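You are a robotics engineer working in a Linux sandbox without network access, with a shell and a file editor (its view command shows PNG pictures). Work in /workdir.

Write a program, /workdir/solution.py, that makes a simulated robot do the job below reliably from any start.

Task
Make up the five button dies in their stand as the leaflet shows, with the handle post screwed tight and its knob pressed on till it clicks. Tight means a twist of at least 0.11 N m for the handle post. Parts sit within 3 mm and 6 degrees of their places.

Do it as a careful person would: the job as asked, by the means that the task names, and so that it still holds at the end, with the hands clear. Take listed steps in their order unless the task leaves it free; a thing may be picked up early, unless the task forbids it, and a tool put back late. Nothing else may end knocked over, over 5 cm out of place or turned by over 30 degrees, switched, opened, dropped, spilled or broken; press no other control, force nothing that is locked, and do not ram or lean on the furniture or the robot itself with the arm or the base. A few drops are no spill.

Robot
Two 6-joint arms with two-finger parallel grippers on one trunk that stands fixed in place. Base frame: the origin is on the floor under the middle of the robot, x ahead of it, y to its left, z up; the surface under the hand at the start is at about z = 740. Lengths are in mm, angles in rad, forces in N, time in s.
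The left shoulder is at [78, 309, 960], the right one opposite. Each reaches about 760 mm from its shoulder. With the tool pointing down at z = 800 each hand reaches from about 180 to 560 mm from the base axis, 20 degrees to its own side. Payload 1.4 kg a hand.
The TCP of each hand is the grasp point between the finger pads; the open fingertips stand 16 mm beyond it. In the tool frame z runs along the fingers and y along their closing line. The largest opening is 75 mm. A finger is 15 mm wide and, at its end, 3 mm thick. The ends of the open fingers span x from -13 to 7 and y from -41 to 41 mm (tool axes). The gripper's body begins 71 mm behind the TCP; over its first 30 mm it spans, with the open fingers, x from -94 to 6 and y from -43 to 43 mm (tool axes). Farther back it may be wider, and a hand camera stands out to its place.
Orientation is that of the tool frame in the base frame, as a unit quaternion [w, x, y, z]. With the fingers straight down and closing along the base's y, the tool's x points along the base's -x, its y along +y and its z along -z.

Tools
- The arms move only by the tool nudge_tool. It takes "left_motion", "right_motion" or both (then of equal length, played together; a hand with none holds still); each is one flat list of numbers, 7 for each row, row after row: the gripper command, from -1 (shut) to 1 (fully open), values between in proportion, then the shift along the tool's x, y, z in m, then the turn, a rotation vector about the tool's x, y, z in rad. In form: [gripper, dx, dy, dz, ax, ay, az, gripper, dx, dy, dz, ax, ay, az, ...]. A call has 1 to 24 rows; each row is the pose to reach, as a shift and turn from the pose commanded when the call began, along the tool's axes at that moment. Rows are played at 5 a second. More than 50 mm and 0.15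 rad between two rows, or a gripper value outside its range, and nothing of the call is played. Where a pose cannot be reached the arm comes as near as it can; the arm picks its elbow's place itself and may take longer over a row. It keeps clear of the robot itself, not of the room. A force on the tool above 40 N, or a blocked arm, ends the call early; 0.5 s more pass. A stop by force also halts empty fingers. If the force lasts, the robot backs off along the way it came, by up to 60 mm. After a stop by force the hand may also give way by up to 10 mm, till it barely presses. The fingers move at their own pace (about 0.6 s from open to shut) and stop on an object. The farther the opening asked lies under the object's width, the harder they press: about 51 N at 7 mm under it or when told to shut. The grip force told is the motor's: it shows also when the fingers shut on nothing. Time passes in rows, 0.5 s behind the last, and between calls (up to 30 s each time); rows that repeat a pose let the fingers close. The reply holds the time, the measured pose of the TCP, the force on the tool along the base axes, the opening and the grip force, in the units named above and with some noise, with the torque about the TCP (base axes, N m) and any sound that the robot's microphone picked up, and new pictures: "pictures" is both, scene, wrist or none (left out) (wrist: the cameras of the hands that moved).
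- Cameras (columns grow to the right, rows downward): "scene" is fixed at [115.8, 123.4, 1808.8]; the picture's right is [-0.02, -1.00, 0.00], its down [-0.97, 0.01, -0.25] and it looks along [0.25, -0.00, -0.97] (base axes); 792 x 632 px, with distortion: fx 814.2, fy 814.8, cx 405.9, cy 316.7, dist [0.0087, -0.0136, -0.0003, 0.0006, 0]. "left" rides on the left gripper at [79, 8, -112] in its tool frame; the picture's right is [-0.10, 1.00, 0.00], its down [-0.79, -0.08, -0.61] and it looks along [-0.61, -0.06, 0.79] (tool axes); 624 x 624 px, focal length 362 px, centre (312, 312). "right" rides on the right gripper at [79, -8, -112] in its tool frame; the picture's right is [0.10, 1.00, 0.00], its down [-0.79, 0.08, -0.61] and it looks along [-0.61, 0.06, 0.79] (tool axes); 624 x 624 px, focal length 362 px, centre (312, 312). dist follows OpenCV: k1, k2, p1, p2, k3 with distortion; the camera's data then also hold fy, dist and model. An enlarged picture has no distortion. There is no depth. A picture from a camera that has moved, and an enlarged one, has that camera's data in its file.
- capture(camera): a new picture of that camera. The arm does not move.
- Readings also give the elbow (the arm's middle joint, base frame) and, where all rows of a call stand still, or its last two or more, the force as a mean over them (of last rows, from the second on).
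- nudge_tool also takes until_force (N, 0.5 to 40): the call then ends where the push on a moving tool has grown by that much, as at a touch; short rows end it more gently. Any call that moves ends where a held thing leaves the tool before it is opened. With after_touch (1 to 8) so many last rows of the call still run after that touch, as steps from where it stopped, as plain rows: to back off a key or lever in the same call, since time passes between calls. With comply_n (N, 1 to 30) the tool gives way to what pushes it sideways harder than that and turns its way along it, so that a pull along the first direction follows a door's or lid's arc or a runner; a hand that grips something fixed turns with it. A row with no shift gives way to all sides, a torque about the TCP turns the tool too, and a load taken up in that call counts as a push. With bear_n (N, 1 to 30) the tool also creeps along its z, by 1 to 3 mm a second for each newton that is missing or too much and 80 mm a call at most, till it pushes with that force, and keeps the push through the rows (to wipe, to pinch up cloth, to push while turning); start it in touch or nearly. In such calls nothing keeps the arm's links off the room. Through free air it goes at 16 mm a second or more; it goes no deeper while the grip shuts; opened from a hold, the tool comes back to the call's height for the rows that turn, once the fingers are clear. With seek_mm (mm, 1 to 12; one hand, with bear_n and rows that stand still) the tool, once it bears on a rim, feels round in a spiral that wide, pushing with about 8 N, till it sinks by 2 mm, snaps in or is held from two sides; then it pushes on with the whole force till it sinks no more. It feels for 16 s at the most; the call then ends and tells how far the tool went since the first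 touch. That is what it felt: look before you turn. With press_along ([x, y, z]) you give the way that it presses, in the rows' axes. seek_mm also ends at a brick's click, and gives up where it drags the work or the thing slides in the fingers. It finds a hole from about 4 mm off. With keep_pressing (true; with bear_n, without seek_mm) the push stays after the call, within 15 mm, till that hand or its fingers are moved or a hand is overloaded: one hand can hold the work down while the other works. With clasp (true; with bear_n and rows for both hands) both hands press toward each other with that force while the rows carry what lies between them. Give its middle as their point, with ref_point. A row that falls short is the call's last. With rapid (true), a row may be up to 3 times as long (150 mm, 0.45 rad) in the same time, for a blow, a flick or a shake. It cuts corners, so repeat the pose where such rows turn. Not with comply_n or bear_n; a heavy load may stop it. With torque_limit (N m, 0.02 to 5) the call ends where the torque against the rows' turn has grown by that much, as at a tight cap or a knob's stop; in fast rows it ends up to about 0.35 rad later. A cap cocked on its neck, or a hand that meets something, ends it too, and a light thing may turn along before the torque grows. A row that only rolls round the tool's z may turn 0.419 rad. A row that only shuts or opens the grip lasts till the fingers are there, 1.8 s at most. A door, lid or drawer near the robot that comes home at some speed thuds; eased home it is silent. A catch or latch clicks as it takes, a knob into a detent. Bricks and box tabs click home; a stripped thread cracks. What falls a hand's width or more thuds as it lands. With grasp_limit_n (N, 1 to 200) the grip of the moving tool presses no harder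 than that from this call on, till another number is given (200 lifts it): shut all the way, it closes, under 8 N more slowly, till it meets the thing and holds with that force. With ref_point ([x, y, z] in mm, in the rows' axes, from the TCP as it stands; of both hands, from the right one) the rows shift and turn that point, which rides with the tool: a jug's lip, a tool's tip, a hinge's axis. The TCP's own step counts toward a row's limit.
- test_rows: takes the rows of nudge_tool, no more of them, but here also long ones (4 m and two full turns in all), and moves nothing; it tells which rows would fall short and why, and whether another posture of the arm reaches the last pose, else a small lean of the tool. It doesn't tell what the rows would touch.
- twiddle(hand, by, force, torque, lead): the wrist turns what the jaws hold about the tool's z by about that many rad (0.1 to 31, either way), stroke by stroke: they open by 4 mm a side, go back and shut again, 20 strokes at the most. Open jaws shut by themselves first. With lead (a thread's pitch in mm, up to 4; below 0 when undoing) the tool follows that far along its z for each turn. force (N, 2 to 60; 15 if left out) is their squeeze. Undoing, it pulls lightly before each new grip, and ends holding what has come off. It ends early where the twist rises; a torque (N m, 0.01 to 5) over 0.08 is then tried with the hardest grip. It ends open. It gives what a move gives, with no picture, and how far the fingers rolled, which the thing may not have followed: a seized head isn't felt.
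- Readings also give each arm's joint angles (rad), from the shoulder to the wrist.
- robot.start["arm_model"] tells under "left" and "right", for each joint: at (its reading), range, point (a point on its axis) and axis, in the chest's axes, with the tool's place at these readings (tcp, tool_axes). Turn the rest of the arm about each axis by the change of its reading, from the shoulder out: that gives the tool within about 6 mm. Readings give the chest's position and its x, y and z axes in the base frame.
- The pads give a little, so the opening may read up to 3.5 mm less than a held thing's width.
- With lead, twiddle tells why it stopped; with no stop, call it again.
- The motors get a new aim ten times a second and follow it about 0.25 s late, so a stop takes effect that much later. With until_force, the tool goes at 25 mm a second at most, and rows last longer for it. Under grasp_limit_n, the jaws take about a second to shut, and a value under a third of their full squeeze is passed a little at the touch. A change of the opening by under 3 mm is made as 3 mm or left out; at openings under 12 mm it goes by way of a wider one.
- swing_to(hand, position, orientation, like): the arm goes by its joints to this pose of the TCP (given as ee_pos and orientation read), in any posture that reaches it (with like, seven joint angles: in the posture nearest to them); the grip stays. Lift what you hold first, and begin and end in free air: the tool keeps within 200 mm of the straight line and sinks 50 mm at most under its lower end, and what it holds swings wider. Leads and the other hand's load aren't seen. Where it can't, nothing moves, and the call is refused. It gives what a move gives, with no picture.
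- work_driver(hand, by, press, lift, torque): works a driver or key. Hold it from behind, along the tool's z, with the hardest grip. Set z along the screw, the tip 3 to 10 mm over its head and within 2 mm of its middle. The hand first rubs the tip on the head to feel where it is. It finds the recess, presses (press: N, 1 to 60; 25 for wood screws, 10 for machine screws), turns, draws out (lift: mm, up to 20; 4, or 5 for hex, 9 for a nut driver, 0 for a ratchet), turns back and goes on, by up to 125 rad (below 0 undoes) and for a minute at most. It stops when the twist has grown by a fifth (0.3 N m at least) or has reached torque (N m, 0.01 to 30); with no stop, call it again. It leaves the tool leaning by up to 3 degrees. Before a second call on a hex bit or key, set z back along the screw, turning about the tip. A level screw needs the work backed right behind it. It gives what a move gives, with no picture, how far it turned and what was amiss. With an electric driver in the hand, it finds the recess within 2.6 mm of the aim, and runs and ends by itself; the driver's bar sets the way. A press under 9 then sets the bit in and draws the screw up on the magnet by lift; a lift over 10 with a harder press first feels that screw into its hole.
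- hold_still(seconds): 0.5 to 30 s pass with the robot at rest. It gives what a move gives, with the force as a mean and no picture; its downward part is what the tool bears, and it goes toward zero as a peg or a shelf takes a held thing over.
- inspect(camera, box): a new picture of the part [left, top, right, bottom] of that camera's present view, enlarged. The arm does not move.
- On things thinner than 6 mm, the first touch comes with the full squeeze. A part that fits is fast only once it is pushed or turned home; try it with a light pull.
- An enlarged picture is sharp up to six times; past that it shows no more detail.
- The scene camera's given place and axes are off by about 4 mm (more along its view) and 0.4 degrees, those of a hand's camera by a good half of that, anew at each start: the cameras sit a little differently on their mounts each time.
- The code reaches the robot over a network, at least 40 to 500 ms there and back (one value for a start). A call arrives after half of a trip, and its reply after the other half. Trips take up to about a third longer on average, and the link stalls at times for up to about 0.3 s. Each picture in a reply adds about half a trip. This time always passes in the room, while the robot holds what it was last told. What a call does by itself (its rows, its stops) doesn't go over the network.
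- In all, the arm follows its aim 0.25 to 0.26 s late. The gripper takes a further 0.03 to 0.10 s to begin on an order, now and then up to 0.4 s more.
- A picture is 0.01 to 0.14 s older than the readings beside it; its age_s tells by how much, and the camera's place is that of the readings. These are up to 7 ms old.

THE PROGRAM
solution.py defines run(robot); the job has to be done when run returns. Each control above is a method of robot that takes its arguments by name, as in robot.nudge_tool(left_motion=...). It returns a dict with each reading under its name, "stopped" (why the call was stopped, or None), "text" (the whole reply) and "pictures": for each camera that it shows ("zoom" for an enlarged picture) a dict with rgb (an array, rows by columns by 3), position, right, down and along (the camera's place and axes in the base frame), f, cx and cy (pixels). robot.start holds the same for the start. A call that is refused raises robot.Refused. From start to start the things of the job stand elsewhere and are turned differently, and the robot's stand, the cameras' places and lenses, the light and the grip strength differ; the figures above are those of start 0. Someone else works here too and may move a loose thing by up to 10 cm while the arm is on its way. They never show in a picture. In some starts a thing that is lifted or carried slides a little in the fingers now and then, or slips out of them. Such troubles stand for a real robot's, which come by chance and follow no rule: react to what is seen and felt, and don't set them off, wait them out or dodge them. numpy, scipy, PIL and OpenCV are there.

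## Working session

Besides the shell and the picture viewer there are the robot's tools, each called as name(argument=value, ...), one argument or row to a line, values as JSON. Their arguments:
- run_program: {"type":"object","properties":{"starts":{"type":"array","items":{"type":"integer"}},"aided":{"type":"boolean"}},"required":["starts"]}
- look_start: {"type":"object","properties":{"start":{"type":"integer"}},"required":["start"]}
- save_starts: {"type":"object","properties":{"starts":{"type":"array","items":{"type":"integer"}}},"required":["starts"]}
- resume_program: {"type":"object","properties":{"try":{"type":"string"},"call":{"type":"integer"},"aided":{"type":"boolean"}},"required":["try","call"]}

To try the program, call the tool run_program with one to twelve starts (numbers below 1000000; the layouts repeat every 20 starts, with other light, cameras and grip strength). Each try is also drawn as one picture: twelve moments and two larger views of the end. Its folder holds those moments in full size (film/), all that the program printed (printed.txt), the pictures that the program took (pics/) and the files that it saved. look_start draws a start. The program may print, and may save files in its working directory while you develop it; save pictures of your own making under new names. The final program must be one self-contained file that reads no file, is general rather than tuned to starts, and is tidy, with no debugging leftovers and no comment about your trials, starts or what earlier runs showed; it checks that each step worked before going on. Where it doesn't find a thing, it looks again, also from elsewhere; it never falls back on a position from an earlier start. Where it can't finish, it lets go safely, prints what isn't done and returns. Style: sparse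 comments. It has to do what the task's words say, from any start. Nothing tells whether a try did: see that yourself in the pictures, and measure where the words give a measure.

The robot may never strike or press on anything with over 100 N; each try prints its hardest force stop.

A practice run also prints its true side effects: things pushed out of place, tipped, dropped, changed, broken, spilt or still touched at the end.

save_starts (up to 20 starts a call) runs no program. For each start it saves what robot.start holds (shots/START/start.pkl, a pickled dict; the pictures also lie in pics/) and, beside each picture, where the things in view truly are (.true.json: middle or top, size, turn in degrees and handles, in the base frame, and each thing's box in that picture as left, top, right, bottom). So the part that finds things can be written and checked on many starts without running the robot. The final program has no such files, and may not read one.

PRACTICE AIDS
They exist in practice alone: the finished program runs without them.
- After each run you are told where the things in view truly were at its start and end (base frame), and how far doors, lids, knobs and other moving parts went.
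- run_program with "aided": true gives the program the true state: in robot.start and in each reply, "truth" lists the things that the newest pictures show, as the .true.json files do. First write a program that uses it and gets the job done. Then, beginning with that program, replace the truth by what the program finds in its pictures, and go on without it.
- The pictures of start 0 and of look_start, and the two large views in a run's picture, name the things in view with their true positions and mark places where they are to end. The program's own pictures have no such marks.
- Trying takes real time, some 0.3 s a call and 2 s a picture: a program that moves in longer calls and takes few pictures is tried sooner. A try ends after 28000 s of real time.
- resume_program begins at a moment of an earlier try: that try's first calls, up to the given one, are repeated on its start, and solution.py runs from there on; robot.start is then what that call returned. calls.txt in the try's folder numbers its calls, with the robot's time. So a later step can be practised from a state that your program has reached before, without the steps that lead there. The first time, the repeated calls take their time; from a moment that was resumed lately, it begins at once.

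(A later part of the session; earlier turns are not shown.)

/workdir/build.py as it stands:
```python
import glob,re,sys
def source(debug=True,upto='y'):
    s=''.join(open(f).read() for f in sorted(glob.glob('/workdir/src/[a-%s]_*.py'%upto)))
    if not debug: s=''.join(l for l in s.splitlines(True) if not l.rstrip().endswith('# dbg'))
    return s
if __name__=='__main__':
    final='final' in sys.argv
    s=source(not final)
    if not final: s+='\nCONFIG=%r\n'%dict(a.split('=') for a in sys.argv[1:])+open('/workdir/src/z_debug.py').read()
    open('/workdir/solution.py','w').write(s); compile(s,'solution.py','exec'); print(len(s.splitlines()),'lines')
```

```bash
cd /workdir && python3 build.py on=2 laps=1 exp=e3.py drops=3 seed=7 && cat src/d_world.py
```

```text
2032 lines


class World:
    """All things, where they are believed to be, and how pictures correct that."""
    AREA = (110, 720), (-620, 820)
    SHELVES = TABLE + np.array([24, 38, 54, 68])  # tops of the stand, its sockets, anvils and sleeves
    SEEN, FOUND = 0.3, 0.42

    def __init__(self):
        self.belief = Belief()
        self.stand, self.leaflet = make_stand(self.belief), make_leaflet(self.belief)
        self.trays = [make_tray(self.belief) for _ in range(2)]
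        self.parts = make_parts(self.belief)
        self.furniture = [self.stand, self.leaflet] + self.trays
        self.things = self.furniture + self.parts
        self.empty = []  # points where the fingers found nothing

    def floor(self, points):
        height = np.full(len(points), TABLE)
        for tray in self.trays:
            if tray.placed:
                height[tray.shapes[0].beyond(tray.pose().inv()(points)) < 0] += Tray.FLOOR
        return height

    @staticmethod
    def room(points, others):
        return min((thing.distance(points).min() for thing, _ in others), default=np.inf)

    def poses(self):
        return [(t, t.pose()) for t in self.things if t.known and (t.parent is not self.stand or self.stand.known)]

    def views(self, picture, camera, things):
        picture.pose, poses = camera.pose(), self.poses()
        views = []
        for thing in things:
            pose = thing.pose()
            uv = picture.project(pose(thing.middle))
            margin = 1.5 * thing.radius * picture.scale(pose(thing.middle))
            if thing.radius > 60 or (-margin < uv[0] < picture.w + margin and -margin < uv[1] < picture.h + margin):
                view = View(picture, thing, pose, poses)
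                if view.usable:
                    view.motion = thing.motion(pose.p) - camera.motion(pose.p)
                    views.append(view)
        return views

    def solve(self, picture, prior, views, offsets, weights, tolerance=None):
        """One Kalman step from the prior; each view may be off as a whole by its own small error."""
        belief, errors = self.belief, []
        for view in views:
            sight = view.middle - picture.pose.p
            depth = sight * 0.3 / (view.thing.radius * view.scale)
            shift = 0.25 / view.scale + view.thing.slack
            errors.append(block_diag(shift ** 2 * np.eye(3) + np.outer(depth, depth),
                                     (shift / view.thing.radius) ** 2 * np.eye(3)))
        M = np.concatenate([view.motion for view in views])
        PM = belief.P @ M.T
        S, expected = M @ PM + block_diag(*errors), M @ (prior - belief.x)
        twists = np.zeros((len(views), 6))
        for _ in range(4 if tolerance else 1):
            blocks, pulls = [], []
            for view, offset, weight, twist in zip(views, offsets, weights, twists):
                if tolerance:
                    weight = weight / (1 + ((offset - view.slope @ twist) / tolerance) ** 2)
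                blocks.append(view.slope.T @ (view.slope * weight[:, None]))
                pulls.append(view.slope.T @ (weight * offset))
            H = block_diag(*blocks)
            gain = np.linalg.inv(np.eye(len(S)) + H @ S)
            step = gain @ (np.concatenate(pulls) - H @ expected)
            twists = (expected + S @ step).reshape(-1, 6)
        belief.x = prior + PM @ step
        P = belief.P - PM @ gain @ H @ PM.T
        return (P + P.T) / 2

    @staticmethod
    def doubt(view, P):
        """Pixels by which the outline may be off."""
        return np.sqrt(((view.slope @ (view.motion @ P @ view.motion.T)) * view.slope).sum(1).max())

    @staticmethod
    def slide(picture, views, reach, spread, turn=0.0, zoom=0.0):
        """Slides, turns and scales outlines as one; returns the offsets of the best fit and its score."""
        uv, normals = (np.concatenate([getattr(v, name) for v in views]) @ (1, 1j) for name in ("uv", "normals"))
        centre, few = uv.mean(), slice(None, None, len(uv) // 200 + 1)
        step = spread / (1.5 * np.abs(uv - centre).mean())
        shifts = grid(*[span(reach, max(1.0, spread / 2 - 0.5))] * 2)
        best = (-1.0, uv)
        for a, s in grid(span(turn, step), span(zoom, step)):
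            factor = np.exp(s + 1j * a)
            moved = centre + (uv - centre) * factor
            points, directions = (np.c_[z.real, z.imag][few] for z in (moved, normals * factor))
            scores = picture.evidence(points + shifts[:, None], directions[None], spread).mean(1)
            scores *= 1 - 0.12 * (norm(shifts) / reach) ** 2
            if scores.max() > best[0]:
                best = scores.max(), moved + shifts[scores.argmax()] @ (1, 1j)
        offsets = ((best[1] - uv) * normals.conj()).real
        return np.split(offsets, np.cumsum([len(v.uv) for v in views])[:-1]), best[0]

    def align(self, picture, camera, things, together=True):
        """Fits camera and things to the picture; returns their views."""
        prior, P = self.belief.x.copy(), self.belief.P
        views = self.views(picture, camera, things)
        for _ in range(2 if together else 0):
            fixed = [v for v in views if v.thing.behind_fingers]
            doubt = np.median([self.doubt(v, P) for v in fixed]) if fixed else 0
            if doubt > 2:
                spread, along = 7 if doubt > 12 else 5 if doubt > 5 else 3, picture.pose.R[:, 2]
                C = np.mean([v.motion @ P @ v.motion.T for v in fixed], 0)
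                zoom = np.sqrt(along @ C[:3, :3] @ along) * np.mean([v.scale for v in fixed]) / picture.f
                turn = np.sqrt(along @ camera.motion(picture.pose.p)[3:] @ P @ camera.motion(picture.pose.p)[3:].T @ along)
                offsets, _ = self.slide(picture, fixed, min(3.5 * doubt + 4, 90), spread, 2.2 * turn, 2 * zoom)
                P = self.solve(picture, prior, fixed, offsets, [np.full(len(o), 0.1 / spread ** 2) for o in offsets])
                views = self.views(picture, camera, things)
        if views:
            slid = [self.slide(picture, [v], min(3 * self.doubt(v, P) + 4, 30), 3) for v in views]
            weights = [np.full(len(o), 0.03 * np.clip((score - 0.2) / 0.2, 0, 1)) for (o,), score in slid]
            self.solve(picture, prior, views, [o for (o,), _ in slid], weights, 4.0)
            views = self.views(picture, camera, things)
        for reach in (5, 4, 3, 2, 2):
            if views:
                found = [view.edges(reach) for view in views]
                weights = [2 * quality * np.clip((quality.mean() - 0.25) / 0.15, 0, 1) for _, quality in found]
                P = self.solve(picture, prior, views, [offset for offset, _ in found], weights, reach / 2.5)
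                views = self.views(picture, camera, things)
        self.belief.P = P if views else self.belief.P
        return views

    def settle(self, picture, thing, pose, others, freedom=sigmas(1.8, 0, 0, 6)):
        """Moves a thing until its outline fits; returns the last view."""
        for reach in (6, 4, 3, 2, 2):
            riders = [(t, pose @ t.local()) for t in self.parts if t.parent is thing]
            view = View(picture, thing, pose, others + riders, 4.0)
            if not view.usable:
                break
            offset, quality = view.edges(reach)
            A, weight = view.slope * freedom, quality / (1 + (2 * offset / reach) ** 2)
            pose = pose.moved(freedom * np.linalg.solve(A.T @ (A * weight[:, None]) + np.eye(6), A.T @ (weight * offset)))
        return view

    def candidates(self, picture, thing, others):
        """Views of the likeliest places for a thing that stands on the table or in a tray."""
        big = thing.radius > 60
        step = thing.radius / 25 if big else 2.5
        places = grid(np.arange(*self.AREA[0], step), np.arange(*self.AREA[1], step), [TABLE])
        places = places[picture.free(picture.project(places + (0 if big else thing.middle)), 2 if big else 0)]
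        if not big:
            places[:, 2] = self.floor(places)
        for other, pose in others:
            if big or other not in self.trays:
                places = places[other.distance(places + 10 * UP) > (-5 if big else thing.shape.radius - 5)]
            if other is self.leaflet:
                places = places[~other.shapes[0].hides(pose.inv()(places), pose.inv()(picture.pose.p), 20)]
        turns, tints = np.zeros(len(places)), np.zeros(len(places))

        def tinted(places, turns):
            c, s = np.cos(turns)[:, None], np.sin(turns)[:, None]
            x, y, z = points.T
            uv = picture.project(places[:, None] + np.stack([c * x - s * y, s * x + c * y, z + 0 * c], -1))
            shown = picture.free(uv)
            return (picture.colour(uv, colour) * shown).sum(1) / np.maximum(shown.sum(1), 0.6 * len(points))

        for k, (colour, points, least) in enumerate(thing.swatches):
            tint = in_batches(tinted, places, turns)
            keep = tint >= least
            places, turns, tints = places[keep], turns[keep], (tints + tint / len(thing.swatches))[keep]
            if k == 0:
                places, tints = np.repeat(places, len(thing.turns), 0), np.repeat(tints, len(thing.turns))
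                turns = np.tile(thing.turns, keep.sum())
        best = np.argsort(-tints)[:4000 if big else None]
        places, turns, tints = places[best], turns[best], tints[best]
        scores = np.zeros(len(places))
        tiles = np.unique(np.c_[places[:, :2] // (300 if big else 50), turns], axis=0, return_inverse=True)[1].ravel()
        for tile in np.unique(tiles):
            members = np.flatnonzero(tiles == tile)
            centre = places[members].mean(0)
            view = View(picture, thing, Pose(centre, rot(turns[members[0]] * UP)), (), 14.0 if big else 6.0, True)
            if view.usable:
                uv = picture.project(view.points + (places[members] - centre)[:, None])
                spread = int(np.clip(1.5 * step * view.scale, 3, 9)) | 1
                shown = picture.free(uv)
                evidence = picture.evidence(uv, view.normals[None], spread) * shown
                scores[members] = evidence.sum(1) / np.maximum(shown.sum(1), 0.75 * len(view.uv))
        scores *= tints
        views = []
        while len(views) < 6 and len(scores) and scores.max() > 0.1:
            i = scores.argmax()
            view = self.settle(picture, thing, Pose(places[i], rot(turns[i] * UP)), others)
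            if thing is self.stand:
                flat = view.pose
                view = self.settle(picture, thing, flat, others, sigmas(2, 2, 1, 2))
                view.pose = flat
            view.score = view.match() * min(1, 0.15 + view.share) * min(1, 0.3 + tints[i])
            views.append(view)
            scores[norm(places - places[i]) < 0.6 * thing.radius] = 0
        return views

    def search(self, picture, wanted):
        """Finds wanted things in a picture whose pose is known; returns those that it found."""
        found = []
        for thing in (t for t in self.furniture if t in wanted):
            others = [(t, pose) for t, pose in self.poses() if t is not thing]
            views = [v for v in self.candidates(picture, thing, others) if v.score > self.FOUND
                     and all(norm(v.middle - pose(t.middle)) > 200 for t, pose in others if t in self.furniture)]
            if views:
                thing.put(max(views, key=lambda v: v.score).pose, sigmas(15, 0.1, 0.05, 5))
                found.append(thing)
        for part in (p for p in self.parts if found and p.known and not p.parent and not p.fallen):
            foot = part.pose().p[None]
            if abs(self.floor(foot)[0] - foot[0, 2]) > 2.5 or (self.stand.known and self.stand.distance(foot + 10 * UP) < 0):
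                part.known, wanted = False, wanted + [part]
        others = self.poses()
        views = [v for part in self.parts if part in wanted for v in self.candidates(picture, part, others)]
        self.last = views  # dbg
        for view in sorted(views, key=lambda v: -v.score):
            part = view.thing
            taken = self.ruled_out(view) or any(t.distance(view.middle[None])[0] < part.shape.radius - 5 for t in found if t in self.parts)
            if view.score > self.FOUND + 0.1 * (part.kind not in ("anvil", "knob")) and part not in found and not taken:
                part.put(view.pose, sigmas(15, 0.15, 0.2, 0))
                part.votes = np.zeros(len(DIES))
                found.append(part)
        return found

    def on_table(self, picture, places, reach):
        """Whether the picture shows mostly the table, a tray or the stand around each place."""
        around = (places[:, None] * (1, 1, 0) + ring(reach, TABLE, 16)).reshape(-1, 3)
        uv = picture.project(around)
        ground = picture.colour(uv, "table" if all(t.placed for t in self.trays) else "ground")
        ground[(self.floor(around) > TABLE) | (self.stand.distance(around) < 15)] = 1
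        shown = (picture.blocked[picture.index(uv)] != 1).reshape(-1, 16)
        return (ground.reshape(-1, 16) * shown).sum(1) > 0.6 * shown.sum(1)

    def strays(self, picture, part, others):
        """Points with the part's colour and with edges that no known thing explains; and the unexplained pixels."""
        fresh, plan = np.uint8(picture.blocked == 0), picture.floor_plan(TABLE + 7)
        for thing, pose in others:
            view = View(picture, thing, pose, others, 2.0)
            if thing in self.trays:
                fresh.flat[np.abs(thing.shapes[0].beyond(pose.inv()(plan)) + 3) < 5] = 0
            elif view.usable:
                fresh[picture.index(view.uv[view.edges(1.5)[1] > 0.3])] = 0
                if thing in self.parts:
                    cv2.fillConvexPoly(fresh, cv2.convexHull(np.int32(view.uv + 0.5)), 0)
        fresh, size = cv2.erode(fresh, np.ones((5, 5), np.uint8), borderValue=0), part.shape.radius
        places = grid(np.arange(*self.AREA[0], 4), np.arange(*self.AREA[1], 4), [TABLE + 15])
        places = places[picture.free(picture.project(places)) & (norm(places - picture.pose.p) < 420)]
        places = places[in_batches(lambda some: self.on_table(picture, some, size + 22), places)]
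        if self.leaflet.known:
            back = self.leaflet.pose().inv()
            places = places[~self.leaflet.shapes[0].hides(back(places), back(picture.pose.p), 20)]
        spokes = ring(1, 0, 16)
        wheel = np.arange(0.25, 1.5, 0.13)[:, None, None] * size * spokes @ picture.pose.R.T

        def outlined(places):
            uv = picture.project(places[:, None, None] + wheel)
            shown = fresh[picture.index(uv)]
            edges = (picture.evidence(uv, spokes, 5) * shown)[:, 4:].max(1).mean(1)
            return edges * (picture.colour(uv, part.marks[-1][0]) * shown)[:, :5].mean((1, 2))

        interest, seeds = in_batches(outlined, places), []
        while len(seeds) < 5 and len(places) and interest.max() > 0.04:
            seeds.append(places[interest.argmax()])
            interest[norm(places - seeds[-1]) < 1.3 * size] = 0
        return seeds, fresh

    def guesses(self, picture, part, seed, fresh, floor, tilt):
        """A few unlike poses in which the part would look like the picture around a point."""
        size, tries = part.radius * picture.scale(seed), []
        shifts = grid(*[span(0.75 * size, 0.05 * size + 1)] * 2)
        for attitude in part.attitudes(tilt):
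            height = floor + attitude(part.middle)[2]
            view = View(picture, part, attitude.moved(picture.on_ray(seed, height) - attitude(part.middle)), (), 7.0, True)
            tints, weights = view.tint(shifts), view.even()
            likely = np.flatnonzero(tints >= tints.max() - 0.2)
            uv = view.uv + shifts[likely, None]
            shown = fresh[picture.index(uv)] * weights
            scores = (picture.evidence(uv, view.normals[None], 5) * shown).sum(1)
            scores *= tints[likely] / np.maximum(shown.sum(1), 0.75 * weights.sum() + 0.1)
            middle = view.middle + picture.pose.R[:, :2] @ shifts[likely[scores.argmax()]] / view.scale
            tries.append((scores.max(), view.pose.moved(picture.on_ray(middle, height) - view.middle)))
        taken = []
        for _, pose in sorted(tries, key=lambda t: -t[0]):
            if len(taken) < (6 if tilt is None else 3) and all(p.R[:, 2] @ pose.R[:, 2] < 0.88 for p in taken):
                taken.append(pose)
        return taken

    def rest(self, picture, part, pose, others, raised, askew):
        """Fits a guess; the view is worth less if it has the part raised or askew, and needs a prop then."""
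        for _ in range(2):
            if not (raised or askew):
                middle = pose(part.middle)
                height = self.floor(middle[None])[0] + part.resting(pose.R)(part.middle)[2]
                pose = pose.moved(picture.on_ray(middle, height) - middle)
            view = self.settle(picture, part, pose, others, sigmas(1.8, 0.5 * askew, 4 * askew, 4))
            pose = view.pose
        skin = pose(part.skin)
        room = self.room(skin, others)
        sound = room > -5 and (skin[:, 2] - self.floor(skin)).min() > -5
        propped = not (raised or askew) or room < 4 or (part.kind == "knob" and not raised)
        view.score = (1 - 0.04 * raised - 0.15 * askew) * (1 if sound and propped else 0.7)
        view.askew = askew
        return view

    def hunt(self, picture, part, near=None):
        """Views of a part that may lie any way round, also on the stand; the likeliest come first."""
        others = [(t, pose) for t, pose in self.poses() if t is not part]
        seeds, fresh = self.strays(picture, part, others)
        if near is not None:
            seeds = [near] + [seed for seed in seeds if norm(seed - near) < 70]
        views, on_stand = [], [(t, pose) for t, pose in others if self.stand in (t, t.parent) and t.name != "post"]
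        for seed in seeds:
            shelves = [z for z in self.SHELVES if self.room(picture.on_ray(seed, z + 10)[None], on_stand) < part.radius + 10]
            for floor, tilt in product([self.floor(seed[None])[0]] + shelves, [*part.poises, None]):
                views += [self.rest(picture, part, pose, others, floor in shelves, tilt is None)
                          for pose in self.guesses(picture, part, seed, fresh, floor, tilt)]
        views = [v for v in views if v.usable and not self.ruled_out(v)
                 and self.on_table(picture, v.middle[None], part.shape.radius + 22)[0]]
        for view in views:
            unexplained = fresh[picture.index(view.uv)]
            view.score *= view.match(view.even() * (unexplained + 0.01)) * view.tint(np.zeros((1, 2)))[0]
            view.score *= min(1, 0.15 + 1.2 * view.share * unexplained.mean())
        return sorted(views, key=lambda v: -v.score)

    def ruled_out(self, view):
        return any(norm(view.middle - point) < 8 for point in self.empty)

    def sizes(self, kind):
        return [part for part in self.parts if part.kind == kind]

    def vote(self, view):
        """Anvils and sleeves differ in nothing but size, so each size is tried on them in several pictures."""
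        part = view.thing
        if part in self.parts and part.kind in SIZED and not (part.parent or part.fallen) and view.share > 0.7:
            others = [(t, pose) for t, pose in self.poses() if t is not part]
            if part.votes.max() < 4:
                part.votes += [self.settle(view.picture, t, view.pose, others).match() for t in self.sizes(part.kind)]

    def rename(self):
        """Deals out the names of the loose anvils and sleeves by their votes."""
        for kind in SIZED:
            loose = [i for i, part in enumerate(self.sizes(kind)) if not part.parent and part.behind_fingers]
            parts = [self.sizes(kind)[i] for i in loose]
            votes = np.reshape([part.votes[loose] * (part.known or part.fallen) for part in parts], (len(parts),) * 2)
            keys = "block", "base", "placed", "known", "fallen", "votes"
            states = [{key: getattr(part, key) for key in keys} for part in parts]
            for old, new in zip(*linear_sum_assignment(votes + 0.01 * np.eye(len(parts)), maximize=True)):
                if old != new: note("rename", parts[old].name, parts[new].name, states[old]["votes"])  # dbg
                vars(parts[new]).update(states[old])
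```

```bash
cd /workdir && cat src/e_arm.py src/f_plan.py
```

```text
def tool_axes(yaw, pitch):
    """Fingers down, leaning by `pitch` toward the heading `yaw`."""
    return rot(yaw * UP) @ rot([0, -pitch, 0]) @ np.diag([-1.0, 1, -1])


def heading(R):
    return np.arctan2(-R[..., 0, 1], R[..., 1, 1])


def finger_points(gap, points=FINGER):
    return [(points + (0, gap / 2, 0)) * (1, side, 1) for side in (1, -1)]


class Arm(Body):
    """One arm. Its pose is the hand's true one: the reading plus an error that depends on the joints."""
    JOINTS = [0, 1, 3, 4, 5, 6]
    DRIFT = sigmas(1.3, 1.3, 0.35, 0.35)
    PLAY = np.array([3.0, 1.5, 1.5, 1.5, 3.0, 3.0]) * 1e-3
    LAG = np.array([0, 0, -2.5])

    def __init__(self, robot, belief, side):
        self.robot, self.belief, self.side, self.parent = robot, belief, side, None
        start, model = robot.start, robot.start["arm_model"][side]
        chest = Pose(start["chest position"], np.transpose(start["chest axes"]))
        self.at, self.limits, points, axes = (np.array(model[k])[self.JOINTS] for k in ("at", "range", "point", "axis"))
        self.points, self.axes = chest(points), unit(axes @ chest.R.T)
        self.rest = chest @ Pose(model["tcp"], Rotation.from_matrix(np.transpose(model["tool_axes"])).as_matrix())
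        self.block = belief.grow(54)
        belief.fade(self.block, 0, np.r_[np.full(6, 0.025), sigmas(4, 5, 1.3, 1.3),
                                         np.tile(sigmas(3, 3, 0.7, 0.7), 6), self.DRIFT])
        self.q, self.held, self.opening, self.sounds, self.seen = self.at, None, 75.0, [], None
        self.take(start)
        self.command, self.in_step = self.reading, True
        self.tone = np.array([-0.15, -0.16, 5.05])
        self.camera = Body(belief)
        self.camera.put(self.reading.inv() @ Picture(start["pictures"][side]).pose, np.zeros(6), self)
        self.fingers = Thing(belief, "fingers", [Wire(path) for path in finger_points(self.gap)], 50)
        self.fingers.put(Pose(), sigmas(2, 2.3, 0.2, 0.2), self)
        self.fingers.behind_fingers = False

    def take(self, reply):
        """Takes in the readings; the farther the joints went, the less is known of their error."""
        w, x, y, z = reply[self.side + "_orientation"]
        self.reading = Pose(reply[self.side + "_ee_pos"], Rotation.from_quat([x, y, z, w]).as_matrix())
        self.gap, self.stopped = reply[self.side + "_finger_gap"], reply["stopped"]
        self.force, self.torque = np.array(reply[self.side + "_wrist_force"]), np.array(reply[self.side + "_torque"])
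        q = np.array(reply[self.side + "_joint angles"])[self.JOINTS]
        change, self.q = np.abs(q - self.q), q
        self.basis = self.error_basis(q[None])[0]
        keep, drift = np.exp(-norm(change) / 0.7), self.block[-6:]
        self.belief.fade(drift, keep, self.DRIFT * np.sqrt(1.02 - keep ** 2))
        play = self.basis[:, :6] * np.minimum(self.PLAY, change / 2)
        self.belief.P[np.ix_(drift, drift)] += play @ play.T
        return reply

    def chain(self, q):
        """Tool positions, tool axes, Jacobians and joint origins for rows of joint angles."""
        R, t, origins, axes = np.eye(3)[None], np.zeros((len(q), 3)), [], []
        for angle, point, axis in zip((q - self.at).T, self.points, self.axes):
            origins.append(R @ point + t)
            R = R @ Rotation.from_rotvec(np.outer(angle, axis)).as_matrix()
            axes.append(R @ axis)
            t = origins[-1] - R @ point
        p = R @ self.rest.p + t
        return p, R @ self.rest.R, np.stack([np.c_[np.cross(a, p - o), a] for a, o in zip(axes, origins)], -1), origins

    def error_basis(self, q):
        same = np.tile(np.eye(6), (len(q), 1, 1))
        linear = [same * d[:, None, None] for d in (q - self.at).T]
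        return np.concatenate([self.chain(q)[2], same] + linear + [same], 2)

    def pose(self):
        return self.reading.moved(self.basis @ self.belief.x[self.block])

    def motion(self, point):
        M = np.zeros((6, len(self.belief.x)))
        M[:, self.block] = carry(point - self.pose().p) @ self.basis
        return M

    def tool(self):
        return self.fingers.pose()

    def azimuth(self, p):
        return np.arctan2(p[..., 1] - self.points[0, 1], p[..., 0] - self.points[0, 0])

    def radius(self, p):
        return norm(p[..., :2] - self.points[0, :2])

    def solve(self, goals):
        """Joint angles for true tool poses, and how much room (rad) they leave; below 0 is out of reach."""
        hands = [goal @ self.fingers.local().inv() for goal in goals]
        p, R = np.array([h.p for h in hands]), np.array([h.R for h in hands])
        q = np.tile([0, 0.5, 1.7, 0.9, np.pi / 2, 0], (len(p), 1))
        q[:, 0] = self.azimuth(p) * self.axes[0, 2]
        q[:, 5] = wrap(heading(R) - self.azimuth(p)) * np.sign(self.axes[5, 2])
        for _ in range(14):
            at, axes, J, origins = self.chain(q)
            error = self.error_basis(q) @ self.belief.x[self.block]
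            turn = Rotation.from_rotvec(-error[:, 3:]) * Rotation.from_matrix(R @ axes.transpose(0, 2, 1))
            miss = np.c_[p - error[:, :3] - at, 200 * turn.as_rotvec()]
            J[:, 3:] *= 200
            step = (J.transpose(0, 2, 1) @ np.linalg.solve(J @ J.transpose(0, 2, 1) + 30 * np.eye(6), miss[..., None]))[..., 0]
            q += step / np.maximum(1, np.abs(step).max(1) / 0.4)[:, None]
        upper, fore = unit(origins[2] - origins[1]), unit(origins[3] - origins[2])
        bend = np.arcsin(np.clip((np.cross(upper, fore) * unit(J[:, 3:, 2])).sum(1), -1, 1))
        bend = np.where((upper * fore).sum(1) > 0, np.abs(bend), 1.5)
        room = np.minimum(np.minimum(q - self.limits[:, 0], self.limits[:, 1] - q).min(1), (bend - 0.35) / 2)
        return q, np.where(norm(miss) < 1, room, -1)

    def reading_for(self, goal, q=None):
        """What the arm would read with the tool truly at `goal`, near the joint angles q."""
        basis = self.basis if q is None else self.error_basis(q[None])[0]
        return (goal @ self.fingers.local().inv()).moved(-basis @ self.belief.x[self.block])

    def nudge(self, commands, **options):
        grip, back = float(np.clip(self.opening / 37.5 - 1, -1, 1)), self.command.inv()
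        rows = [[grip, *step.p / 1000, *rotvec(step.R)] for step in (back @ pose for pose in commands)]
        reply = self.take(self.robot.nudge_tool(**{self.side + "_motion": np.ravel(rows).tolist()}, **options))
        short = re.search(r"out of reach.*?row (\d+)", reply["text"])
        self.command = commands[int(short[1]) - 1 if short else -1]
        self.sounds += str(reply.get("heard") or "").replace(",", " ").split()
        if self.stopped or options.keys() & {"bear_n", "comply_n"}:
            self.command, self.in_step = self.reading, False
        elif short and int(short[1]) < len(commands) and norm(self.command.minus(commands[-1])) > 0:
            self.stopped = "out of reach"
        return reply

    def play(self, commands, **options):
        """Runs through commanded poses, one to a row; False if the robot stopped short."""
        for i in range(0, len(commands), 24):
            self.nudge(commands[i:i + 24], **options)
            if self.stopped:
                return False
        return True

    def line(self, start, end, step, turn=0.12):
        d = end.minus(start)
        count = int(max(norm(d[:3]) / step, norm(d[3:]) / turn)) + 1
        return [start.moved(d * (i + 1) / count) for i in range(count)]

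    def ease(self, *goals, step=1.5, **options):
        """Goes on slowly through true poses, keeping the lag that the joints have taken up."""
        lag = self.command.minus(self.reading)
        targets = [self.command] + [self.reading_for(goal).moved(lag) for goal in goals]
        step = max(step, sum(norm(a.p - b.p) for a, b in zip(targets, targets[1:])) / (24 - len(goals)))
        return self.play(sum((self.line(a, b, step, 0.03) for a, b in zip(targets, targets[1:])), []), **options)

    def shift(self, d, step=8.0, **options):
        return self.play(self.line(self.command, self.command.moved(np.asarray(d, float)), step), **options)

    def grip(self, opening):
        self.opening = opening
        self.play([self.command] * 3)

    def slant(self, point):
        """The way from which places are approached, so that the shoulder's play is always taken up alike."""
        return UP + polar(0.25, self.azimuth(point) + np.pi / 2)

    def picture(self, data=None):
        picture = Picture(data or self.nudge([self.command], pictures="wrist")["pictures"][self.side])
        self.tone = picture.balance(self.tone)
        picture.pose = self.camera.pose()
        tool = self.tool()
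        for finger in finger_points(self.gap, np.r_[FINGER, FINGER_ROOT]):
            cv2.fillConvexPoly(picture.blocked, cv2.convexHull(np.int32(picture.project(tool(finger)))), 1)
        body = grid([9, -90], [-75, 75], [-58, -125])
        cv2.fillConvexPoly(picture.blocked, cv2.convexHull(np.int32(picture.project(tool(body)))), 2)
        picture.blocked = cv2.dilate(picture.blocked, np.ones((7, 7), np.uint8))
        picture.mask_platform()
        self.seen = picture
        return picture

    def mask(self, picture):
        """Marks what this arm hides in the fixed camera's picture."""
        joints = np.concatenate(self.chain(self.q[None])[3])
        for a, b in zip(joints, joints[1:]):
            ends = [tuple(int(x) for x in picture.project(point)) for point in (a, b)]
            cv2.line(picture.blocked, *ends, 2, int(100 * picture.scale(b)))
        hand = np.r_[self.tool()(self.cloud(self.gap)[0]), joints[-1:]]
        cv2.fillConvexPoly(picture.blocked, cv2.convexHull(np.int32(picture.project(hand))), 2)

    def cloud(self, gap):
        """Points on the hand in the tool frame, and the least room that each needs."""
        outline = np.r_[FINGER_ROOT[1:2], FINGER, FINGER_ROOT[2:]]
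        fingers = [Wire(path).lines(None, 8)[0] for path in finger_points(gap, outline)]
        backs = [Wire(path).lines(None, 10)[0] for path in finger_points(gap, np.array([(-15, 5, 4), (-70, 25, -62)]))]
        half = max(45, gap / 2 + 25)
        body = grid(np.linspace(-94, 9, 8), np.linspace(-half, half, 8), [-69])
        camera = self.camera.local()(grid([-20, 0, 20], [-20, 0, 20], [-30, 6]))
        upper = [grid([-94, 9], [-45, 0, 45], [-100]), ring(85, -165, 10) - (44, 0, 0)]
        points = np.concatenate(fingers + backs + [body, camera] + upper)
        return points, np.clip((14 - points[:, 2]) / 12, 0, 4)


class Step(NamedTuple):
    """One carry: to the seat, or to a spot, where a fallen part is let go at a lean of the hand."""
    arm: Arm
    grasp: Pose
    spot: Pose = None
    lean: float = None
    yaws: np.ndarray = YAWS


class Planner:
    """Chooses how the hand stands at each place and how it gets there."""
    PITCHES = np.array([-20, -10, 0, 10, 20, 30]) * DEG
    LEANS = np.array([-40, -35, -25, -10, 5, 20, 32, 40, 45, 50]) * DEG

    def __init__(self, world, shoulder):
        self.world, self.shoulder, self.shunned = world, shoulder, []

    def from_robot(self, points):
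        """Distance of each point from the robot's platform and shoulders."""
        x, y, z = np.moveaxis(points, -1, 0)
        return np.minimum(outside(x - PLATFORM[0] - 3, z - PLATFORM[2]),
                          np.hypot(x - self.shoulder[0], np.abs(y) - self.shoulder[1]) - 62)

    def clearance(self, points, ignore=()):
        """Distance of each point from the robot, the table and all that stands on it."""
        flat = points.reshape(-1, 3)
        room = np.minimum(flat[:, 2] - self.world.floor(flat) - 2, self.from_robot(flat))
        for thing in self.world.things:
            if thing.placed and thing not in ignore:
                near = norm(flat - thing.pose()(thing.middle)) < 1.4 * thing.radius + 30
                room[near] = np.minimum(room[near], thing.distance(flat[near]))
        return room.reshape(points.shape[:-1])

    @staticmethod
    def grasp(part, pitch):
        """The tool's pose in the part's frame; at a steep pitch the fingers reach past its waist."""
        if abs(pitch) < 33 * DEG:
            return Pose(part.hold * UP, tool_axes(0, pitch)) @ Pose(-FINGERTIP)
        return Pose(part.waist * UP, tool_axes(0, pitch)) @ Pose(6 * UP - FINGERTIP)

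    def costs(self, arm, part, place, grasp, yaws=YAWS, rise=60, width=None):
        """How good each heading is for holding the part at this place; infinite where it won't do."""
        tools = [place @ Pose(R=rot(yaw * UP)) @ grasp for yaw in yaws]
        level = np.array([tool.R[2, 2] < -0.6 and abs(tool.R[2, 1]) < 0.22 for tool in tools])
        if not level.any() or arm.radius(place.p) > 720:
            return np.full(len(yaws), np.inf)
        q, room = arm.solve(tools + [tool.raised(rise) for tool in tools])
        room = room.reshape(2, -1).min(0) * level
        costs = np.where(room > 0.04, 0.25 / np.maximum(room, 0.04) + 0.4 * q[:len(yaws), 5] ** 2, np.inf)
        width = width or part.width
        cloud, need = arm.cloud(min(width + 12, 75))
        shut = np.concatenate([points[2:6] for gap in (width, width + 6) for points in finger_points(gap)])
        cloud, need = np.r_[cloud, shut], np.r_[need, np.zeros(len(shut))]
        for i in np.flatnonzero(np.isfinite(costs)):
            eye = tools[i](arm.camera.local().p)
            rim = place(part.depth * UP) + unit((eye - place.p) * (1, 1, 0)) * (part.shape.radius + 6)
            points = np.r_[tools[i](cloud), rim + np.outer(np.linspace(0.05, 0.8, 12), eye - rim)]
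            free = self.clearance(points, [part])
            spare = free[:len(cloud)] - need
            costs[i] += 6 * np.exp(-spare[cloud[:, 2] < 8].min() / 4) + 3 * max(0.5 - spare.min(), 0)
            costs[i] += (free[len(cloud):].min() < 0) * (1 + (self.from_robot(points[len(cloud):]).min() < 0))
            costs[i] += sum(2.5 * (norm(d[:2]) < 40 and norm(d[3:]) < 0.3)
                            for d in (pose.minus(tools[i]) for who, pose in self.shunned if who is arm))
            if spare.min() < -2:
                costs[i] = np.inf
        return costs

    def stroke(self, arm, part, place, grasp):
        """The headings between which the hand can turn the part clockwise in one go."""
        yaws = arm.azimuth(place.p) + span(1.8, 0.15)
        free = self.costs(arm, part, place, grasp, yaws, 8) < 6
        longest = max(np.split(np.arange(len(yaws)), np.flatnonzero(np.diff(free)) + 1), key=lambda run: free[run].sum())
        return yaws[longest[-1] if free.any() else 0], yaws[longest[0]]

    def pitch_costs(self, arm, part, place, turning=False):
        if arm.radius(place.p) > 640:
            return np.full(len(self.PITCHES), np.inf)
        grasps = [self.grasp(part, pitch) for pitch in self.PITCHES]
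        best = np.array([self.costs(arm, part, place, grasp).min() for grasp in grasps])
        if turning:
            turns = np.array([np.subtract(*self.stroke(arm, part, place, grasp)) for grasp in grasps])
            return best + np.abs(self.PITCHES) / 0.1 + np.where(turns > 0.5, 12 / np.maximum(turns, 0.5) - 3.3, np.inf)
        return best + ((self.PITCHES - 0.12) / 0.3) ** 2

    def viewpoint(self, arm, point, distance, turn):
        """A pose from which the hand's camera sees the point, or None."""
        options = grid(span(1.6, 0.4), span(0.6, 0.15), [0, 30, 60])
        options = options[np.argsort(np.abs(options - (turn, 0, 0)) @ (1, 2, 0.01))]
        goals = [Pose(point, tool_axes(arm.azimuth(point) + yaw, pitch)) @ Pose(-(distance + more) * UP)
                 for yaw, pitch, more in options]
        cloud = arm.cloud(75)[0]
        for goal, room in zip(goals, arm.solve([goal.raised(15) for goal in goals])[1]):
            sight = np.linspace(goal(arm.camera.local().p), point - (min(point[0] - 175, 50), 0, 0), 12)
            if room > 0.12 and self.clearance(goal(cloud)).min() > 20 and outside(*(sight - PLATFORM).T[::2]).min() > 0:
                return goal

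    def stand_off(self, arm, pose, target):
        """How far the hand must stay out for its camera to see the target past the platform."""
        eye, edge = pose(arm.camera.local().p), PLATFORM[0] + 6
        share = max(eye[2] - PLATFORM[2], 0) / max(eye[2] - target[2], 1)
        passing = eye[0] + share * (max(target[0], edge) - eye[0])
        return np.array([np.clip((edge - passing) / (1 - share), 0, 55), 0, 0])

    def free_spots(self, part, arms):
        """Yields level places among the trays with room for the fingers, the handiest for these arms first."""
        world = self.world
        corners = [t.pose()(t.shapes[0].path) for t in world.trays if t.placed] + [world.stand.pose()(ring(130, 0))]
        hull = cv2.convexHull(np.float32(np.concatenate(corners)[:, :2]))
        spots = grid(np.arange(*world.AREA[0], 15), np.arange(*world.AREA[1], 15), [0])
        spots = spots[[cv2.pointPolygonTest(hull, tuple(p), True) > 35 for p in spots[:, :2]]]
        spots[:, 2] = world.floor(spots)
        room = np.min([t.distance(spots + 5 * UP) + (8 if t in world.trays else 0)
                       for t in world.things if t.placed and t is not part], 0) - part.shape.radius
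        worth = sum((arm.radius(spots) - 330) ** 2 for arm in arms) / 1e4 + np.where(room > 17, 0, np.inf)
        worth += np.maximum(30 - room, 0) / 8 + np.maximum(270 - spots[:, 0], 0) / 25
        while np.isfinite(worth.min()):
            yield Pose(spots[worth.argmin()])
            worth[norm(spots - spots[worth.argmin()]) < 40] = np.inf

    def route(self, arms, part, seat):
        """The next step of a part that stands, or None; it is handed over by way of a spot where that is better."""
        picks = [self.pitch_costs(arm, part, part.pose()) for arm in arms]
        seats = [self.pitch_costs(arm, part, seat, part.kind == "post") for arm in arms]
        options = [((pick + put).min(), arm, (pick + put).argmin(), None) for arm, pick, put in zip(arms, picks, seats)]
        if min(option[0] for option in options) > 5 and not part.entered:
            giver, taker = np.argmin([c.min() for c in picks]), np.argmin([c.min() for c in seats])
            for spot in islice(self.free_spots(part, (arms[giver], arms[taker])), 5):
                first = picks[giver] + self.pitch_costs(arms[giver], part, spot)
                second = self.pitch_costs(arms[taker], part, spot) + seats[taker]
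                options.append((0.3 * first.min() + second.min() + 2.5, arms[giver], first.argmin(), spot))
        cost, arm, pitch, spot = min(options, key=lambda option: option[0])
        note("route", part.name, arm.side, round(cost, 1), self.PITCHES[pitch] / DEG, spot and spot.p, np.array([o[0] for o in options]))  # dbg
        if np.isfinite(cost):
            return Step(arm, self.grasp(part, self.PITCHES[pitch]), spot)

    def turnings(self, arms, part):
        """Yields the ways to take a fallen part and let it go standing or lying, with their costs so far."""
        grasps = [self.grasp(part, pitch) for pitch in np.arange(-180, 180, 5) * DEG]
        if part.shape.height < 50:
            grasps += [Pose(part.middle, rot([side * np.pi / 2, 0, 0])) @ Pose(5 * UP - FINGERTIP) for side in (1, -1)]
        for arm, grasp in product(arms, grasps):
            cost = self.costs(arm, part, part.pose(), grasp, width=part.breadth(grasp)).min() + abs(grasp.R[2, 1])
            for lean in self.LEANS if np.isfinite(cost) else ():
                rest = part.resting(tool_axes(0, lean) @ grasp.R.T)
                if rest.tilt() <= part.tipping:
                    yield cost + 2 * (rest.tilt() / part.tipping) ** 2, Step(arm, grasp, None, lean), rest
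                elif -8 * DEG < rest.tilt() - np.pi / 2 < 16 * DEG:
                    yield cost + 12 + ((rest.tilt() - np.pi / 2) / 0.15) ** 2, Step(arm, grasp, None, lean), rest

    def righting(self, arms, part):
        """The step that stands a fallen part up or lays it so that the next one can; or None."""
        spots = {arm: list(islice(self.free_spots(part, [arm]), 10)) for arm in arms}
        least, best = np.inf, None
        for cost, step, rest in sorted(self.turnings(arms, part), key=lambda turning: turning[0])[:60]:
            lying = part.resting(Pose().facing(rest.R[:, 2] * (1, 1, 0)).R)
            upturns = [lying @ self.grasp(part, 50 * DEG), lying @ Pose(R=rot(np.pi * UP)) @ self.grasp(part, -45 * DEG)]
            for spot in spots[step.arm]:
                if cost + 1.5 > least:
                    break
                total = cost + self.costs(step.arm, part, spot, rest @ step.grasp, width=part.breadth(step.grasp))
                if rest.tilt() > 1 and total.min() < least:
                    total += np.min([self.costs(step.arm, part, spot, g) for g in upturns] + [np.full(len(YAWS), 25)], 0)
                if total.min() < least:
                    least, best = total.min(), step._replace(spot=spot, yaws=YAWS[total < total.min() + 1.5])
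        if best: note("righting", part.name, best.arm.side, round(least, 1), "pitch", np.arctan2(best.grasp.R[0, 2], -best.grasp.R[2, 2]) / DEG, "width", part.breadth(best.grasp), "lean", best.lean / DEG, best.spot.p, best.yaws / DEG)  # dbg
        return best

    @staticmethod
    def within_reach(arm, tools):
        """Commands for a row of tool poses, leaning outward where the wrist would be at its end."""
        leans = np.zeros(len(tools))
        for _ in range(8):
            leaning = [tool.moved(np.r_[0, 0, 0, polar(lean, arm.azimuth(tool.p) - np.pi / 2)])
                       for tool, lean in zip(tools, leans)]
            joints, room = arm.solve(leaning)
            if room.min() > 0.04:
                break
            leans += 0.06 * (room <= 0.04)
            leans = np.maximum(leans, maximum_filter1d(leans, 3) - 0.06)
        return [arm.reading_for(tool, q) for tool, q in zip(leaning, joints)]

    def path(self, arm, goal, last=14.0):
        """Commands that rise, cross no higher than needed and come down to `last` mm short of the goal."""
        start, near = arm.tool(), goal.moved(last * arm.slant(goal.p))
        (q,), (room,) = arm.solve([near])
        if room < 0:
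            raise Mishap("a pose is out of reach")
        count = int(max(norm(near.p - start.p) / 16, np.abs(q - arm.q).max() / 0.07)) + 2
        t = np.linspace(0, 1, count)[:, None]
        joints = arm.q + t * (q - arm.q)
        errors = arm.error_basis(joints) @ arm.belief.x[arm.block]
        tools = [Pose(p, R).moved(e) @ arm.fingers.local() for p, R, e in zip(*arm.chain(joints)[:2], errors)]
        ends = (1 - t) * start.minus(tools[0]) + t * near.minus(tools[-1])
        tools = [tool.moved(d) for tool, d in zip(tools, ends)]
        cloud = arm.cloud(max(arm.gap, arm.opening))[0]
        if arm.held:
            body = [ring(arm.held.shape.radius, z, 10) for z in np.linspace(0, arm.held.shape.height, 4)]
            cloud = np.r_[cloud, (start.inv() @ arm.held.pose())(np.concatenate(body))]
        heights, ignore = np.array([tool.p[2] for tool in tools]), [t for t in self.world.parts if t.parent is arm]
        points = np.array([tool(cloud) for tool in tools])
        crossing = norm((near.p - start.p)[:2]) > 25
        shifts = np.outer(np.maximum(TABLE + 58 - points[..., 2].min(1), 0) * crossing, UP)
        margin = 14 if crossing or norm(near.minus(start)[3:]) > 0.2 else 1
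        todo = np.arange(count)
        while len(todo) and shifts.max() < 220:
            todo = todo[self.clearance(points[todo] + shifts[todo, None], ignore).min(1) < margin]
            beside = self.from_robot(points[todo] + shifts[todo, None] + margin * UP).min(1) < margin
            outward = polar(4, arm.azimuth(points[todo, 0]) / 2)
            shifts[todo] += np.where(beside[:, None], outward, 7 * UP)
        need = maximum_filter1d(heights + shifts[:, 2], 5)
        shifts[:, 2] = np.minimum(np.maximum.accumulate(need), np.maximum.accumulate(need[::-1])[::-1]) - heights
        way = self.within_reach(arm, [tool.moved(shift) for tool, shift in zip(tools, shifts)])
        way[0] = way[0].raised(4 * crossing)
        rows = arm.line(arm.command, way[0], 12) + way[:1]
        for pose in way[1:] + way[-1:]:
            rows += arm.line(rows[-1], pose, 30)
        rows += arm.line(rows[-1], arm.reading_for(near, q).moved(arm.LAG), 12)
        return rows, arm.reading_for(goal, q).moved(arm.LAG)
```

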